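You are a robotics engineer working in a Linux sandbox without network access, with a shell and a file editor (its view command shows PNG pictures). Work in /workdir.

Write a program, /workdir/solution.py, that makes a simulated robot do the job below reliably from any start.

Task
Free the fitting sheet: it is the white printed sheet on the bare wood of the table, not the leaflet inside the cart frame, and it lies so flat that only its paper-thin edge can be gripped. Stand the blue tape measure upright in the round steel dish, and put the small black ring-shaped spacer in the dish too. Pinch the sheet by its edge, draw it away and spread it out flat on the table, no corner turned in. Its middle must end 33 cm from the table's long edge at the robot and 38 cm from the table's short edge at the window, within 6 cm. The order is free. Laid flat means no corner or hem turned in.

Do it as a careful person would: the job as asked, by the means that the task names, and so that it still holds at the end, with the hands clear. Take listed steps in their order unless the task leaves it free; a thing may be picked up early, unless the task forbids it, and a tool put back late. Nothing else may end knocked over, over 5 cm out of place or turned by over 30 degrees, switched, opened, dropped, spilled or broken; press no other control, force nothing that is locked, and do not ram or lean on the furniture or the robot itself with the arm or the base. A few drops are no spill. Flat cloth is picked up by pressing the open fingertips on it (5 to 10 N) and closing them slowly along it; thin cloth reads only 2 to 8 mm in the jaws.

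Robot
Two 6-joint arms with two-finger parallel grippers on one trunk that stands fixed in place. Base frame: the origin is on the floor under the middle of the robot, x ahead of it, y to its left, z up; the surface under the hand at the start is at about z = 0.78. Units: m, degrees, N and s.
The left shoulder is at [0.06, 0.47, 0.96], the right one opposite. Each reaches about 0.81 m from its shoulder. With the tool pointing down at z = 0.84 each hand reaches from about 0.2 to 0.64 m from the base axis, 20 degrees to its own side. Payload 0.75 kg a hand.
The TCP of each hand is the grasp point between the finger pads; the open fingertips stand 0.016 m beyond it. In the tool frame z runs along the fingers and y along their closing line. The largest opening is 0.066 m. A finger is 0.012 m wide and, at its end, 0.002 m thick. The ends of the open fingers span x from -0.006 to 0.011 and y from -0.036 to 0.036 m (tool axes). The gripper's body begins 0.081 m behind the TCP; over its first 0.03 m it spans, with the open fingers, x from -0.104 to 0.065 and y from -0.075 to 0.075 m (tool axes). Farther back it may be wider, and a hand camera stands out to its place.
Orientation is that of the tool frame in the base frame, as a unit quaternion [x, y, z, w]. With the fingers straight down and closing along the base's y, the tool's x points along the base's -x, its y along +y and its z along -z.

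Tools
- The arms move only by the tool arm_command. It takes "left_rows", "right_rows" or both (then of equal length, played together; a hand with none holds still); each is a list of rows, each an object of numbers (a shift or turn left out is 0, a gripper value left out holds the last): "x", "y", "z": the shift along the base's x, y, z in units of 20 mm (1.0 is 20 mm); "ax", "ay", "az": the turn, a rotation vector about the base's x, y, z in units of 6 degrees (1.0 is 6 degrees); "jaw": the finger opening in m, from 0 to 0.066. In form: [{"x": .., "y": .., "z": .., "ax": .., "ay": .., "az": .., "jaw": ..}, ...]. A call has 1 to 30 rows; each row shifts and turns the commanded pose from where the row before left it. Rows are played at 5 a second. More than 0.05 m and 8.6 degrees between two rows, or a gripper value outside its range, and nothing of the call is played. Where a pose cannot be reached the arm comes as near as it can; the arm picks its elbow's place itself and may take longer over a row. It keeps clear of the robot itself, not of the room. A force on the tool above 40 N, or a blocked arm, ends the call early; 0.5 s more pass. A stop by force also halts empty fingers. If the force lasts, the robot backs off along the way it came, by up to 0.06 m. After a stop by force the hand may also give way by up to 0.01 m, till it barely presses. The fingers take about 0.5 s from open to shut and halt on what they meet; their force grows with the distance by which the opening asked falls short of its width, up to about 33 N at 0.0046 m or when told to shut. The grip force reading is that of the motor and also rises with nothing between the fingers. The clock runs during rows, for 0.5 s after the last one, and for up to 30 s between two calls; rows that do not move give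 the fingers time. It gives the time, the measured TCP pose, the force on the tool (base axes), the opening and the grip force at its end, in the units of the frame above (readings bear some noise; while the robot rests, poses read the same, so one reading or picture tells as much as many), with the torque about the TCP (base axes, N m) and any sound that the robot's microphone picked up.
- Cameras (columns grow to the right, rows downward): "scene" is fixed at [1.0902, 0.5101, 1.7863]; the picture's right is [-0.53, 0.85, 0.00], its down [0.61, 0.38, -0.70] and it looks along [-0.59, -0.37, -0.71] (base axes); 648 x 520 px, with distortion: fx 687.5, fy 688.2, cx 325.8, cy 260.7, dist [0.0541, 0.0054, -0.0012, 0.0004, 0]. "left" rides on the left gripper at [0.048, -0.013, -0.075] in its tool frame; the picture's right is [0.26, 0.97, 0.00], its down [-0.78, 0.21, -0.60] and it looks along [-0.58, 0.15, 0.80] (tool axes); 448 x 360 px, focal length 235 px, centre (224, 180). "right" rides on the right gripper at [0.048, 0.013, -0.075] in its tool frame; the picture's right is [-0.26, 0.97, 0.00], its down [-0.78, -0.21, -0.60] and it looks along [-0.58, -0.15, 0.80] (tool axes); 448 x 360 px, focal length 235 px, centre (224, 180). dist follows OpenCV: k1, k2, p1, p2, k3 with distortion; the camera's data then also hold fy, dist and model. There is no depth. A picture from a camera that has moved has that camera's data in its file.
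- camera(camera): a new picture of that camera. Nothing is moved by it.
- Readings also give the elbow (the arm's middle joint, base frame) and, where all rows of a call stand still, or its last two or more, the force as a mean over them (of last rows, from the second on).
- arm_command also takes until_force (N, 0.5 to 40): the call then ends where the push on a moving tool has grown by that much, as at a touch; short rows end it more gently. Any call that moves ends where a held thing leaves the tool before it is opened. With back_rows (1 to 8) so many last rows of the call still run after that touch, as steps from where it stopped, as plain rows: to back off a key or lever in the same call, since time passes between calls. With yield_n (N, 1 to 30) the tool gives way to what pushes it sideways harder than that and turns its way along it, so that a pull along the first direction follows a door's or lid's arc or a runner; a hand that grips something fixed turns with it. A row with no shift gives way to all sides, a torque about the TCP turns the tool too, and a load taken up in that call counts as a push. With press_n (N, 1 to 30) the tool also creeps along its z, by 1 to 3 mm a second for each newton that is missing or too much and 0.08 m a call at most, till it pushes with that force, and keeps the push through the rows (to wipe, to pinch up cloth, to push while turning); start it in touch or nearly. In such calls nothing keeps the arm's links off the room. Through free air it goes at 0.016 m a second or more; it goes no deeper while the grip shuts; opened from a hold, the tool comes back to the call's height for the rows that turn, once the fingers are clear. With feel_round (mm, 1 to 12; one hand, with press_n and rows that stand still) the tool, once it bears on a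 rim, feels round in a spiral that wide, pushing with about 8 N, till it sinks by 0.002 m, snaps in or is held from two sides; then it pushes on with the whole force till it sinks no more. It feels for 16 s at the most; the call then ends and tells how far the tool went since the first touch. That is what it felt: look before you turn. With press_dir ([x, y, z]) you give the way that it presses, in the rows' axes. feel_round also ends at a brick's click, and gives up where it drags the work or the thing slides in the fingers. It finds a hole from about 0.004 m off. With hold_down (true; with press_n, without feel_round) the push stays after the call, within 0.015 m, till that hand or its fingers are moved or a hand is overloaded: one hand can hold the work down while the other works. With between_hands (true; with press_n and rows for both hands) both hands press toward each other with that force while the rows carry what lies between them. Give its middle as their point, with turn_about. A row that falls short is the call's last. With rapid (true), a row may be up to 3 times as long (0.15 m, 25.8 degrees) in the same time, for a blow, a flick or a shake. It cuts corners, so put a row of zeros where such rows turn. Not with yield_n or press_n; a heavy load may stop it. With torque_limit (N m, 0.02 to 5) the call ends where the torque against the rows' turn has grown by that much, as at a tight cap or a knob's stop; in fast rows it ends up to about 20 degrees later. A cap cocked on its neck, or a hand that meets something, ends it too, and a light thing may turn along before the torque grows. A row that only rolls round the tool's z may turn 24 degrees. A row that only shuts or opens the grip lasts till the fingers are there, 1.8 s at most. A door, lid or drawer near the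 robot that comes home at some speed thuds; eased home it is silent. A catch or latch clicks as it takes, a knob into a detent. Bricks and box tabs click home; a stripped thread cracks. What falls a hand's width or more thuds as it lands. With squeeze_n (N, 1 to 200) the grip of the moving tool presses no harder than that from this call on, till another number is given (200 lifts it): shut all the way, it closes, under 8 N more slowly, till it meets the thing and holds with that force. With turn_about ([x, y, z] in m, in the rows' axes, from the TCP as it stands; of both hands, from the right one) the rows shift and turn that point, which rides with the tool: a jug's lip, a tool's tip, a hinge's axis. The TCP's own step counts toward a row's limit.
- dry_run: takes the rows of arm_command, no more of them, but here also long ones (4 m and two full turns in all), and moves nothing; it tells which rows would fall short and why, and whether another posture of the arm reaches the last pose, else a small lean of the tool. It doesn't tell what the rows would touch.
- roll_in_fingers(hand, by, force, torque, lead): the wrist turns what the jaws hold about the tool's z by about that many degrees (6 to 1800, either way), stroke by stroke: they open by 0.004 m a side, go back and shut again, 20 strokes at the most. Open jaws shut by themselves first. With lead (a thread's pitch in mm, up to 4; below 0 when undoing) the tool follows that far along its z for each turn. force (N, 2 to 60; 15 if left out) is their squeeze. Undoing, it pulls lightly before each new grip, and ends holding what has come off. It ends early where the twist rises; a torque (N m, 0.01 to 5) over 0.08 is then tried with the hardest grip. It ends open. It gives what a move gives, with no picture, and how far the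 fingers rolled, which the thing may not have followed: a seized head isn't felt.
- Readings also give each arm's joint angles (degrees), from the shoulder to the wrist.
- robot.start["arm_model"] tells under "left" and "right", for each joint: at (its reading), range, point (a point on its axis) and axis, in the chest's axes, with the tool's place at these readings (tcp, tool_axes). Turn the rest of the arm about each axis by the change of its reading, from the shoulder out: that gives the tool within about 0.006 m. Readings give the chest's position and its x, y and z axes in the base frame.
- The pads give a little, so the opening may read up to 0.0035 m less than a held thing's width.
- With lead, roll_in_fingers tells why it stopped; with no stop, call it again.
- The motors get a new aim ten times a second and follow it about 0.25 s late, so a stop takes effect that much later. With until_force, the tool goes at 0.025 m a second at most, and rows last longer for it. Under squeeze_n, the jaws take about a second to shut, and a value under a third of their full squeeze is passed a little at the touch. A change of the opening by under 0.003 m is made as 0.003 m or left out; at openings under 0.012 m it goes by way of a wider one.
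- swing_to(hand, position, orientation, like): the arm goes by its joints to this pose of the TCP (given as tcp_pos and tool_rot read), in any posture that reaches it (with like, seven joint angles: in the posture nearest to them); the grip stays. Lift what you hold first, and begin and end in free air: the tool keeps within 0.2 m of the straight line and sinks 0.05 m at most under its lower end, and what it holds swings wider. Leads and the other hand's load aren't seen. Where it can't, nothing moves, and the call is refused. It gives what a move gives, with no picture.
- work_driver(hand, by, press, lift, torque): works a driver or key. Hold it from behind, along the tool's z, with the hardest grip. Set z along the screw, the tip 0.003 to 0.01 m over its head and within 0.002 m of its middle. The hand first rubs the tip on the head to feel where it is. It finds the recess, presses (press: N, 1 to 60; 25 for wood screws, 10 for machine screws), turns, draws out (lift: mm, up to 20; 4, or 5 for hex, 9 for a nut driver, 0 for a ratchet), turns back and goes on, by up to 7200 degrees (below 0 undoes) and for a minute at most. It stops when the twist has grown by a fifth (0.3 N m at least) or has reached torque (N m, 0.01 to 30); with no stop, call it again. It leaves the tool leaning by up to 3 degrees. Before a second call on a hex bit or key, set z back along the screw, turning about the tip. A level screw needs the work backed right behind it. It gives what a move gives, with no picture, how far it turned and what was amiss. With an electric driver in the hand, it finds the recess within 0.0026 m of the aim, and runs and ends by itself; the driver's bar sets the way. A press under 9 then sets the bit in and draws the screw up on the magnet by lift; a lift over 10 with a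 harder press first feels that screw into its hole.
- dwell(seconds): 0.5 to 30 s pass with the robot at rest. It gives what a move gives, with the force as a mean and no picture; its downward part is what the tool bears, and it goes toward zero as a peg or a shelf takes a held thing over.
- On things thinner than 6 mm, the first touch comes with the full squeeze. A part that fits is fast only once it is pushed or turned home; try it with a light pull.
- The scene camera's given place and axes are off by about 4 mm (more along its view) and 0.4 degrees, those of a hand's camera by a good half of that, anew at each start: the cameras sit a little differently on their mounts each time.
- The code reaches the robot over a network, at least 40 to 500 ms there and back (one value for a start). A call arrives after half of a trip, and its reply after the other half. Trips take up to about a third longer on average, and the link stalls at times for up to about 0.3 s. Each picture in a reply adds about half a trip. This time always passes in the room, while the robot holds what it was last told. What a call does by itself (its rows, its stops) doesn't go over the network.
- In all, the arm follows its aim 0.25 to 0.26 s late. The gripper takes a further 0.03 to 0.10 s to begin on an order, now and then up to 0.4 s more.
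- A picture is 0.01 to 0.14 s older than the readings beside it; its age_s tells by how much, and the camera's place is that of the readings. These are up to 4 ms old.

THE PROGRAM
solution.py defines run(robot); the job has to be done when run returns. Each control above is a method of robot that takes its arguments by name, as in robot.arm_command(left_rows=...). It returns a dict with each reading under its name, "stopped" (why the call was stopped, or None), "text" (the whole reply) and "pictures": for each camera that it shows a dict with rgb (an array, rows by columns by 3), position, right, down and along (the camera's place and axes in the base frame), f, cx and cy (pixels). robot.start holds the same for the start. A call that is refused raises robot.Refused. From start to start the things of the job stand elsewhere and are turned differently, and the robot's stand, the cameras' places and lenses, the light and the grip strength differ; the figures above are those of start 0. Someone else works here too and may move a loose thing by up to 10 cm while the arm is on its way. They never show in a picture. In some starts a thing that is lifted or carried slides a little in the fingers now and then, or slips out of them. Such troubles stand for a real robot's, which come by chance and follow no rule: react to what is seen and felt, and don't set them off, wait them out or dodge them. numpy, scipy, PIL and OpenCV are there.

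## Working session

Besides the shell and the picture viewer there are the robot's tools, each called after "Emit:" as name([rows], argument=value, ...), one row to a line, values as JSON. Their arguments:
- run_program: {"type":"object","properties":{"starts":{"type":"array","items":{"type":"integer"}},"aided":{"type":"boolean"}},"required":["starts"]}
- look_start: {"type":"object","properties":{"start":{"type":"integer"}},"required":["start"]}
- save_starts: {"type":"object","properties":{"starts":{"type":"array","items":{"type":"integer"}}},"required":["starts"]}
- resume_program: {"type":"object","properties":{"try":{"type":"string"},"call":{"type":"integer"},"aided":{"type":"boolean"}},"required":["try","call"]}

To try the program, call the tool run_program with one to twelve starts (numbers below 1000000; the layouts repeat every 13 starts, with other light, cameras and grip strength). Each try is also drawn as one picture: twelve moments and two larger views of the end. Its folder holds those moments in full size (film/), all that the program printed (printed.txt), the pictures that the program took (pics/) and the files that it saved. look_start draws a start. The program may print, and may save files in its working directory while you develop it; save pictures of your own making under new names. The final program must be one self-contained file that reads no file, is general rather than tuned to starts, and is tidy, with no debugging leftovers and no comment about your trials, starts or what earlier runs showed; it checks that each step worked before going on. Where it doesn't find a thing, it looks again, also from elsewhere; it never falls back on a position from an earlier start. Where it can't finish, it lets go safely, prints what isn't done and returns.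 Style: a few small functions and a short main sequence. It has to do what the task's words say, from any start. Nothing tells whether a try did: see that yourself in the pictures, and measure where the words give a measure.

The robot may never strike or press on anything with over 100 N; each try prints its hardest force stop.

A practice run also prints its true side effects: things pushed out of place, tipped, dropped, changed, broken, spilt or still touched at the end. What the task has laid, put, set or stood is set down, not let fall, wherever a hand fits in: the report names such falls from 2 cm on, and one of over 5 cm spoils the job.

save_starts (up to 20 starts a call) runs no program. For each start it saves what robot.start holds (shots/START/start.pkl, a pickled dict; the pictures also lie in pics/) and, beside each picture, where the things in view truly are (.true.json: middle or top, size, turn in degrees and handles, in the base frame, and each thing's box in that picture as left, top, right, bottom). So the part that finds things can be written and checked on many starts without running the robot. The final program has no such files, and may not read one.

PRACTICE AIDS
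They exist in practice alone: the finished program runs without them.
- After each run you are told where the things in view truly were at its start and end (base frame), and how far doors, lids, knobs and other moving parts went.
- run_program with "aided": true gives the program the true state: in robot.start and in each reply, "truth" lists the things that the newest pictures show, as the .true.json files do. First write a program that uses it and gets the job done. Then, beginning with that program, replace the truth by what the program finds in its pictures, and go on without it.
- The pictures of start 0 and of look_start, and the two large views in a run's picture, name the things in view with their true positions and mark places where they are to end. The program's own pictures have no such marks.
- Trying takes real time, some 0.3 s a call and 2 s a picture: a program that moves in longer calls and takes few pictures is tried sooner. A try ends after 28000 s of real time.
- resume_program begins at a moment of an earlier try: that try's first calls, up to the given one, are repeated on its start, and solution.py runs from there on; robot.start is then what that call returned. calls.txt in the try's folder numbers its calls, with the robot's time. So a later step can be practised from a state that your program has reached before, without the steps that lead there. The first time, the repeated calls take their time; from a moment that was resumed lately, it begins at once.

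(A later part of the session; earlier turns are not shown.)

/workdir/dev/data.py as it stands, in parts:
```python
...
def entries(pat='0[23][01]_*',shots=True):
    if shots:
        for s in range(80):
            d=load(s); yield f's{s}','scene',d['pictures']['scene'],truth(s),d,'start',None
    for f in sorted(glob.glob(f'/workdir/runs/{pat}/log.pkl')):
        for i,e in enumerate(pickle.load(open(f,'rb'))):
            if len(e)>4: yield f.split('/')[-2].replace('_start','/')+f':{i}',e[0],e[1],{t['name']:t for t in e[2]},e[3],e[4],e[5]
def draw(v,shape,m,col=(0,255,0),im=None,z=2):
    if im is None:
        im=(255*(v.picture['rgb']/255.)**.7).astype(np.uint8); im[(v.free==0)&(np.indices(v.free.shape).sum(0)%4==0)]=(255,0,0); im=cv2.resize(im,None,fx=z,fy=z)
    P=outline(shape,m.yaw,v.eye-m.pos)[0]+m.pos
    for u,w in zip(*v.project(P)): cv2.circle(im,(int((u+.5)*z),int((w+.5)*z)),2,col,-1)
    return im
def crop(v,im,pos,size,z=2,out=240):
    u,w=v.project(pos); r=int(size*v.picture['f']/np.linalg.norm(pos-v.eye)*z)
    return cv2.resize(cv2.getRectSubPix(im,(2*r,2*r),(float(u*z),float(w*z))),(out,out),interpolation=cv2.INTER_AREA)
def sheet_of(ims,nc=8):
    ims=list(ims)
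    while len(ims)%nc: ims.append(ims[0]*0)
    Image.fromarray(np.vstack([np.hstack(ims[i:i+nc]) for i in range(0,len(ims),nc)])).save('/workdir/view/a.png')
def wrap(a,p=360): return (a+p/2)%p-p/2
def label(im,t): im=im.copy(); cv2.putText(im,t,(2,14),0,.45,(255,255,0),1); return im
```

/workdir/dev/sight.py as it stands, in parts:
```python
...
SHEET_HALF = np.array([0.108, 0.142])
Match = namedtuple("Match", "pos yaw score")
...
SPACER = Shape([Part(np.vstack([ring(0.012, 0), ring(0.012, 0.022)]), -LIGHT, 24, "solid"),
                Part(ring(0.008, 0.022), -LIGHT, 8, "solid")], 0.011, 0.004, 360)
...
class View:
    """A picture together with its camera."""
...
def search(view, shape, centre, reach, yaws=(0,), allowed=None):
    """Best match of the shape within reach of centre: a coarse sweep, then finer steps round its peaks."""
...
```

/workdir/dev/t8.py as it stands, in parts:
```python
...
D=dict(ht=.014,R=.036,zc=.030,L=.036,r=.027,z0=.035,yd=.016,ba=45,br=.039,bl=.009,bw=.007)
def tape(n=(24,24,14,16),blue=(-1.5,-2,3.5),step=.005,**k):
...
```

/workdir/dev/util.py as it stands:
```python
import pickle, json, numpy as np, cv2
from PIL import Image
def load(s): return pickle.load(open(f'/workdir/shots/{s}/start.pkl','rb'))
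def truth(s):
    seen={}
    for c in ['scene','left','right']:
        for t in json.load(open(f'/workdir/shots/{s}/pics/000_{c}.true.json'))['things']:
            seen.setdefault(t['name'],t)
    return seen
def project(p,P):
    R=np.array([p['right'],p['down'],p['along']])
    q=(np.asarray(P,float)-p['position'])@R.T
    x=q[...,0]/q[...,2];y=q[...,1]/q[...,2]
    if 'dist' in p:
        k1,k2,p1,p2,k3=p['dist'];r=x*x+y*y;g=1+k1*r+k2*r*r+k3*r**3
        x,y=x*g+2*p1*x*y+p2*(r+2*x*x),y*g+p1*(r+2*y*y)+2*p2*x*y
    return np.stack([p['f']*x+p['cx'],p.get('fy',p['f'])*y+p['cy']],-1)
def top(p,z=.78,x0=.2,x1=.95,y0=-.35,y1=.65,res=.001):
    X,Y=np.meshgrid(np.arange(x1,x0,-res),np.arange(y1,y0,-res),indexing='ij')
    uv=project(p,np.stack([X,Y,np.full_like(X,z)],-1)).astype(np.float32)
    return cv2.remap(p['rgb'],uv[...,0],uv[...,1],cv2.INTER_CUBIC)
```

```bash
cd /workdir; cat > dev/t9.py <<'E'
import sys,time; sys.path.insert(0,'/workdir/dev')
from data import *
import t8
from multiprocessing import Pool
cv2.setNumThreads(1)
t8.D.update(r=.0278,z0=.0342,ba=46,bw=.005)
V={'a':t8.tape(),'b':t8.tape(n=(16,32,16,16),blue=(-3,0,3)),'c':t8.tape(n=(16,32,16,0),blue=(-3,0,3)),'d':t8.tape(n=(24,24,14,12),blue=(-2.5,-1,3.5))}
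def one(a):
    k,s=a; d=load(s); T=truth(s); v=View(d['pictures']['scene']); c=np.array(T['wheel fitting sheet']['centre']); t=T['tape measure']
    t0=time.time(); m=search(v,V[k],c,np.array((.12,.155)),list(range(0,180 if k=='c' else 360,15)))
    return np.hypot(*(m.pos-t['centre'])[:2]),abs(wrap(m.yaw-t['yaw'],180)),m.score,abs(wrap(m.yaw-t['yaw'])),time.time()-t0
if __name__=='__main__':
  with Pool(2) as p:
    for k in sys.argv[1:] or V:
        R=np.array(p.map(one,[(k,s) for s in range(80)])); bad=R[:,0]>.025; yb=~bad&(R[:,1]>15)
        print(k,'far',[(int(i),round(float(R[i,2]),2)) for i in np.where(bad)[0]],'yaw',np.where(yb)[0],'min good',np.sort(R[~bad,2])[:4].round(2),'flip',(R[:,3]>90).sum(),'t',R[:,4].mean().round(1), 'err',np.percentile(R[~bad,0],[50,95]).round(3))
E
timeout 570 python3 dev/t9.py
```

```text
a far [(49, 0.43)] yaw [55 68] min good [0.58 0.6  0.6  0.61] flip 7 t 1.2 err [0.007 0.013]
b far [(49, 0.48)] yaw [55 75] min good [0.63 0.64 0.64 0.64] flip 6 t 1.2 err [0.007 0.013]
c far [(49, 0.49)] yaw [55 75] min good [0.62 0.62 0.63 0.64] flip 48 t 0.5 err [0.007 0.013]
d far [(49, 0.44)] yaw [55] min good [0.59 0.59 0.6  0.61] flip 8 t 1.1 err [0.007 0.013]
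```

```bash
cd /workdir; python3 - <<'E'
import sys; sys.path.insert(0,'dev')
from data import *
ims=[]
for name,cam,pic,T,rd,what,vis in entries('030_*',False):
    if what=='goal' and cam=='left': ims.append(label((255*(pic['rgb']/255.)**.7).astype(np.uint8),name))
sheet_of(ims,4)
E
```

```text
(no output)
```

View /workdir/view/a.png

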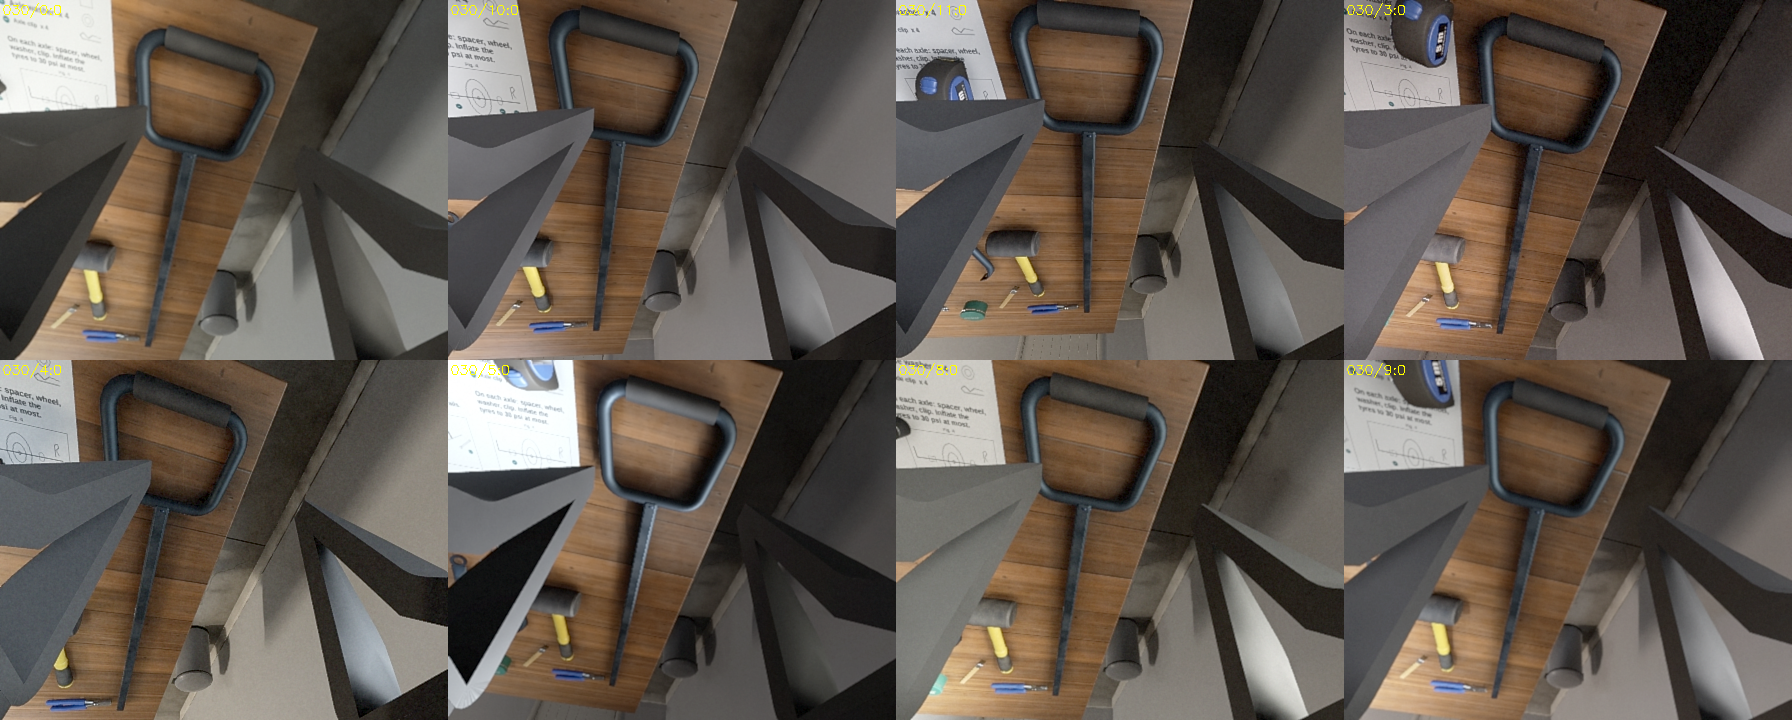

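```bash
cd /workdir; python3 - <<'E'
import sys; sys.path.insert(0,'dev')
from data import *
import t9
ims=[]
for s in (49,55,68,75):
    d=load(s); T=truth(s); v=View(d['pictures']['scene']); c=np.array(T['wheel fitting sheet']['centre']); t=T['tape measure']
    S=t9.V['d']; m=search(v,S,c,np.array((.12,.155)),list(range(0,360,15))); print(s,m,t)
    m2=search(v,S,np.array([*t['centre'][:2],.78]),.012,[t['yaw']]); print(m2)
    im=draw(v,S,m); ims.append(crop(v,im,c,.2,out=400)); ims.append(crop(v,draw(v,S,Match(m.pos+9,0,0)),np.array(t['centre']),.07,out=400))
sheet_of(ims,4)
E
```

```text
49 Match(pos=array([0.505625, 0.0275  , 0.78    ]), yaw=np.float64(257.8125), score=np.float64(0.4413839246768129)) {'name': 'tape measure', 'centre': [0.307, 0.281, 0.814], 'size': [0.072, 0.032, 0.067], 'yaw': 45.0, 'tilt': 0, 'foot_top_z': [0.78, 0.847], 'box': [383, 312, 408, 357]}
Match(pos=array([0.3123125, 0.2831875, 0.78     ]), yaw=np.float64(40.3125), score=np.float64(0.38745924948327387))
55 Match(pos=array([0.363125 , 0.1978125, 0.78     ]), yaw=np.float64(327.1875), score=np.float64(0.7249675282872022)) {'name': 'tape measure', 'centre': [0.367, 0.205, 0.814], 'size': [0.072, 0.032, 0.067], 'yaw': 169.0, 'tilt': 1, 'foot_top_z': [0.78, 0.847], 'box': [378, 220, 413, 269]}
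Match(pos=array([0.368875 , 0.2071875, 0.78     ]), yaw=np.float64(173.6875), score=np.float64(0.588697561523503))
68 Match(pos=array([0.37375  , 0.1984375, 0.78     ]), yaw=np.float64(171.5625), score=np.float64(0.5898376994187541)) {'name': 'tape measure', 'centre': [0.367, 0.205, 0.814], 'size': [0.072, 0.032, 0.067], 'yaw': 169.0, 'tilt': 1, 'foot_top_z': [0.78, 0.847], 'box': [378, 240, 408, 284]}
Match(pos=array([0.3735625, 0.19875  , 0.78     ]), yaw=np.float64(172.75), score=np.float64(0.5945827432073952))
75 Match(pos=array([0.2984375, 0.2721875, 0.78     ]), yaw=np.float64(58.125), score=np.float64(0.6154485237525166)) {'name': 'tape measure', 'centre': [0.307, 0.281, 0.814], 'size': [0.072, 0.032, 0.067], 'yaw': 45.0, 'tilt': 0, 'foot_top_z': [0.78, 0.847], 'box': [348, 207, 389, 246]}
Match(pos=array([0.29825  , 0.2719375, 0.78     ]), yaw=np.float64(59.0625), score=np.float64(0.6203649472690187))
```

View /workdir/view/a.png

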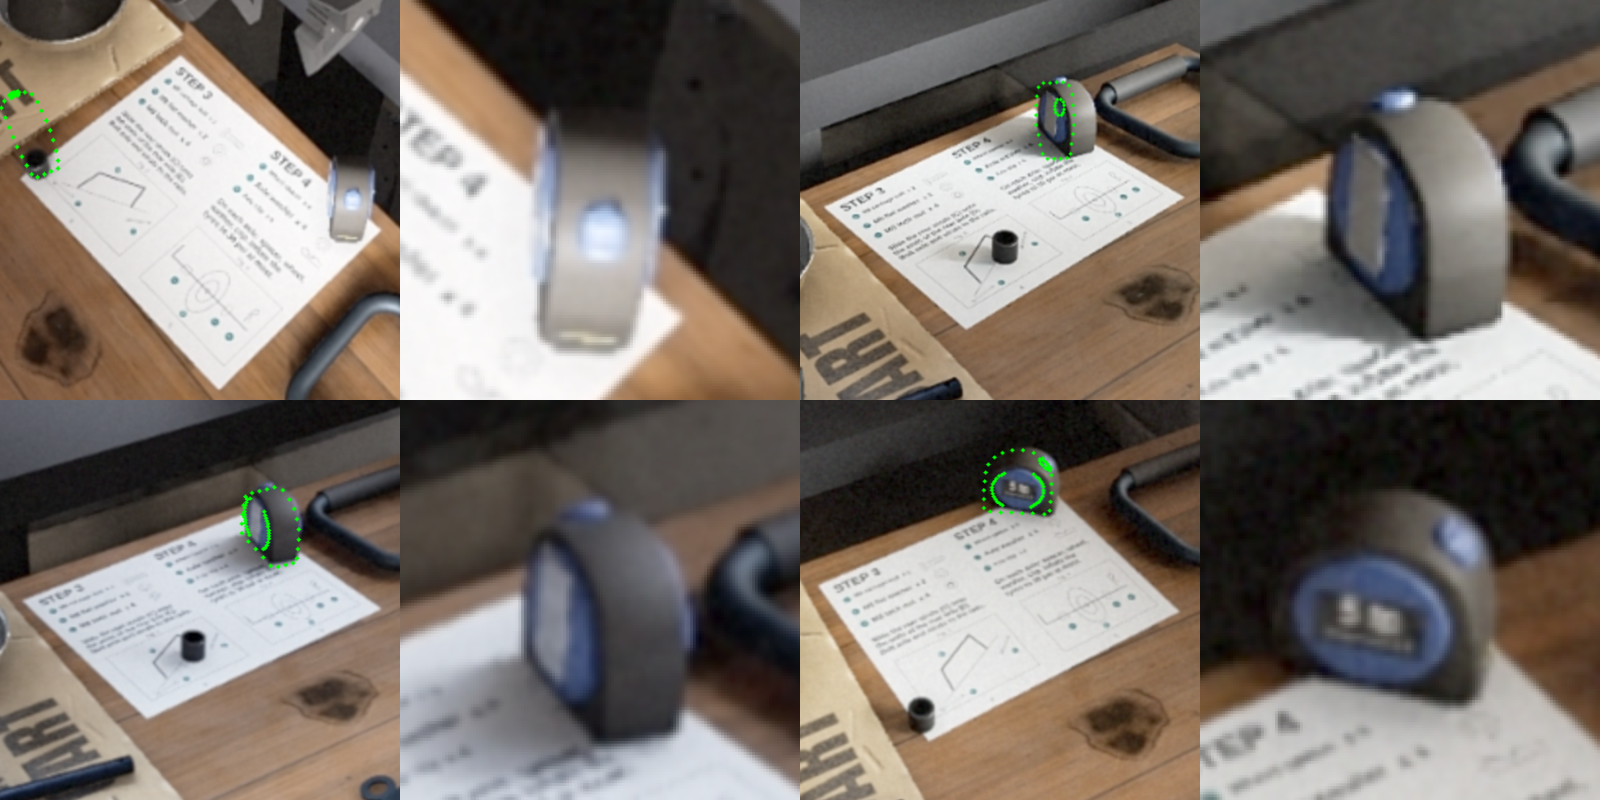

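```bash
cd /workdir; python3 - <<'E'
import sys; sys.path.insert(0,'dev')
from data import *
d=load(0); print(d.keys()); 
for k,v in d['arm_model']['right'].items(): print(k,v)
print(d['arm_model'].keys())
for s in range(13):
    T=truth(s); print(s,[ (T[n]['centre'][:2],T[n].get('yaw')) for n in ('tape measure','wheel spacer','wheel fitting sheet')], T['steel parts dish']['centre'][:2])
print([ (s,truth(s)['tape measure']['centre'][:2]) for s in (10,23,36,49)])
E
grep -h -i "short" runs/0*/calls.txt | head -5; head -5 runs/030_start3/calls.txt | cut -c1-300; ls runs/030_start3 runs/030_start3/pics | head -30
```

```text
dict_keys(['stopped', 'text', 'time', 'left_tcp_pos', 'left_tool_rot', 'left_contact_force', 'left_wrist_torque', 'left_grip_width', 'left_grasp_force', 'left_joint angles', 'left_elbow', 'right_tcp_pos', 'right_tool_rot', 'right_contact_force', 'right_wrist_torque', 'right_grip_width', 'right_grasp_force', 'right_joint angles', 'right_elbow', 'chest position', 'chest axes', 'pictures', 'arm_model'])
at [52.16, 18.22, 0.0, 69.02, 0.03, 93.58, 52.04]
range [[-175.0, 175.0], [-104.0, 70.0], [0.0, 0.0], [2.0, 178.0], [-175.0, 175.0], [-105.0, 126.0], [-175.0, 175.0]]
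point [[0.06, -0.47, -0.0481], [0.06, -0.47, 0.0], [0.06, -0.47, 0.0], [0.1522, -0.3513, 0.2663], [0.2748, -0.1935, 0.276], [0.3361, -0.1146, 0.2808], [0.3351, -0.1158, 0.176]]
axis [[0.0, 0.0, 1.0], [-0.7897, 0.6134, 0.0], [0.0, 0.0, 0.0], [-0.7897, 0.6134, 0.0], [0.6127, 0.7888, 0.0481], [-0.7898, 0.6134, 0.0005], [-0.0092, -0.0111, -0.9999]]
slides [False, False, False, False, False, False, False]
tcp [0.3343, -0.1168, 0.081]
tool_axes [[-1.0, -0.0013, 0.0084], [-0.0014, 0.9999, -0.0111], [-0.0084, -0.0111, -0.9999]]
dict_keys(['left', 'right'])
0 [([0.447, 0.099], -138.0), ([0.373, 0.06], -141.0), ([0.415, 0.135], None)] [0.38, -0.14]
1 [([0.402, 0.086], -147.0), ([0.484, 0.159], -96.0), ([0.415, 0.135], None)] [0.38, -0.14]
2 [([0.375, 0.137], -13.0), ([0.517, 0.082], 149.0), ([0.415, 0.135], None)] [0.38, -0.14]
3 [([0.367, 0.205], 169.0), ([0.479, 0.034], 86.0), ([0.415, 0.085], None)] [0.38, -0.19]
4 [([0.485, 0.204], 78.0), ([0.473, 0.061], 145.0), ([0.415, 0.185], None)] [0.38, -0.09]
5 [([0.333, 0.233], 15.0), ([0.479, 0.004], -67.0), ([0.415, 0.135], None)] [0.38, -0.14]
6 [([0.367, 0.173], 39.0), ([0.377, 0.079], 33.0), ([0.415, 0.135], None)] [0.38, -0.14]
7 [([0.456, 0.156], 43.0), ([0.474, 0.057], -69.0), ([0.415, 0.135], None)] [0.38, -0.14]
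8 [([0.332, 0.044], -81.0), ([0.429, 0.102], 131.0), ([0.415, 0.085], None)] [0.38, -0.19]
9 [([0.349, 0.246], -165.0), ([0.364, 0.129], -128.0), ([0.415, 0.135], None)] [0.38, -0.14]
10 [([0.307, 0.281], 45.0), ([0.513, 0.054], 73.0), ([0.415, 0.185], None)] [0.38, -0.09]
11 [([0.435, 0.221], 177.0), ([0.332, 0.072], 63.0), ([0.415, 0.135], None)] [0.38, -0.14]
12 [([0.423, 0.082], -57.0), ([0.459, 0.16], 158.0), ([0.415, 0.135], None)] [0.38, -0.14]
[(10, [0.307, 0.281]), (23, [0.307, 0.281]), (36, [0.307, 0.281]), (49, [0.307, 0.281])]
1 1.8 s arm_command
2 2.7 s arm_command
3 2.8 s camera
4 5.7 s arm_command
5 8.5 s arm_command
runs/030_start3:
calls.txt
film
film.png
log.pkl
pics
printed.txt
solution.py

runs/030_start3/pics:
000_left.json
000_left.png
000_right.json
000_right.png
000_scene.json
000_scene.png
003_left.json
003_left.png
007_scene.json
007_scene.png
011_left.json
011_left.png
037_scene.json
037_scene.png
043_right.json
043_right.png
058_right.json
058_right.png
059_scene.json
059_scene.png
```

```bash
cd /workdir; cat > dev/t10.py <<'E'
import sys,time; sys.path.insert(0,'/workdir/dev')
from data import *
import t9
from multiprocessing import Pool
def one(s):
    d=load(s); T=truth(s); v=View(d['pictures']['scene']); c=np.array(T['wheel fitting sheet']['centre']); t=np.array(T['tape measure']['centre']); p=np.array(T['wheel spacer']['centre']); di=np.array(T['steel parts dish']['centre'])
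    far=lambda P,q,r: np.hypot(*(P-q)[:,:2].T)>r
    out=[]
    for m in (.015,.11):
        R=SHEET_HALF+m
        a=search(v,SPACER,c,R,[0],lambda P:far(P,di,.085)&(P[:,0]>.28)); out+= [np.hypot(*(a.pos-p)[:2]),a.score]
        out.append(search(v,SPACER,c,R,[0],lambda P:far(P,p,.03)&far(P,di,.085)&(P[:,0]>.28)).score)
        out.append(search(v,t9.V['d'],c,R,list(range(0,360,15)),lambda P:far(P,t,.07)&far(P,di,.085)&(P[:,0]>.28)).score)
    return out
if __name__=='__main__':
  with Pool(2) as p: R=np.array(p.map(one,range(80)))
  for i,n in enumerate(['sp err','sp score','sp false','tape false']*2): print(n,np.sort(R[:,i])[[0,1,2,8,40,72,77,78,79]].round(3))
E
timeout 570 python3 dev/t10.py
```

```text
sp err [0.    0.001 0.001 0.002 0.006 0.012 0.013 0.014 0.015]
sp score [0.748 0.77  0.775 0.817 0.882 0.897 0.903 0.904 0.904]
sp false [0.431 0.431 0.474 0.494 0.571 0.654 0.69  0.695 0.746]
tape false [0.394 0.412 0.422 0.437 0.495 0.578 0.616 0.62  0.645]
sp err [0.    0.001 0.001 0.002 0.006 0.012 0.013 0.014 0.015]
sp score [0.748 0.77  0.775 0.817 0.882 0.897 0.903 0.904 0.904]
sp false [0.521 0.55  0.564 0.58  0.641 0.707 0.735 0.746 0.748]
tape false [0.486 0.5   0.516 0.535 0.577 0.62  0.645 0.646 0.652]
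```

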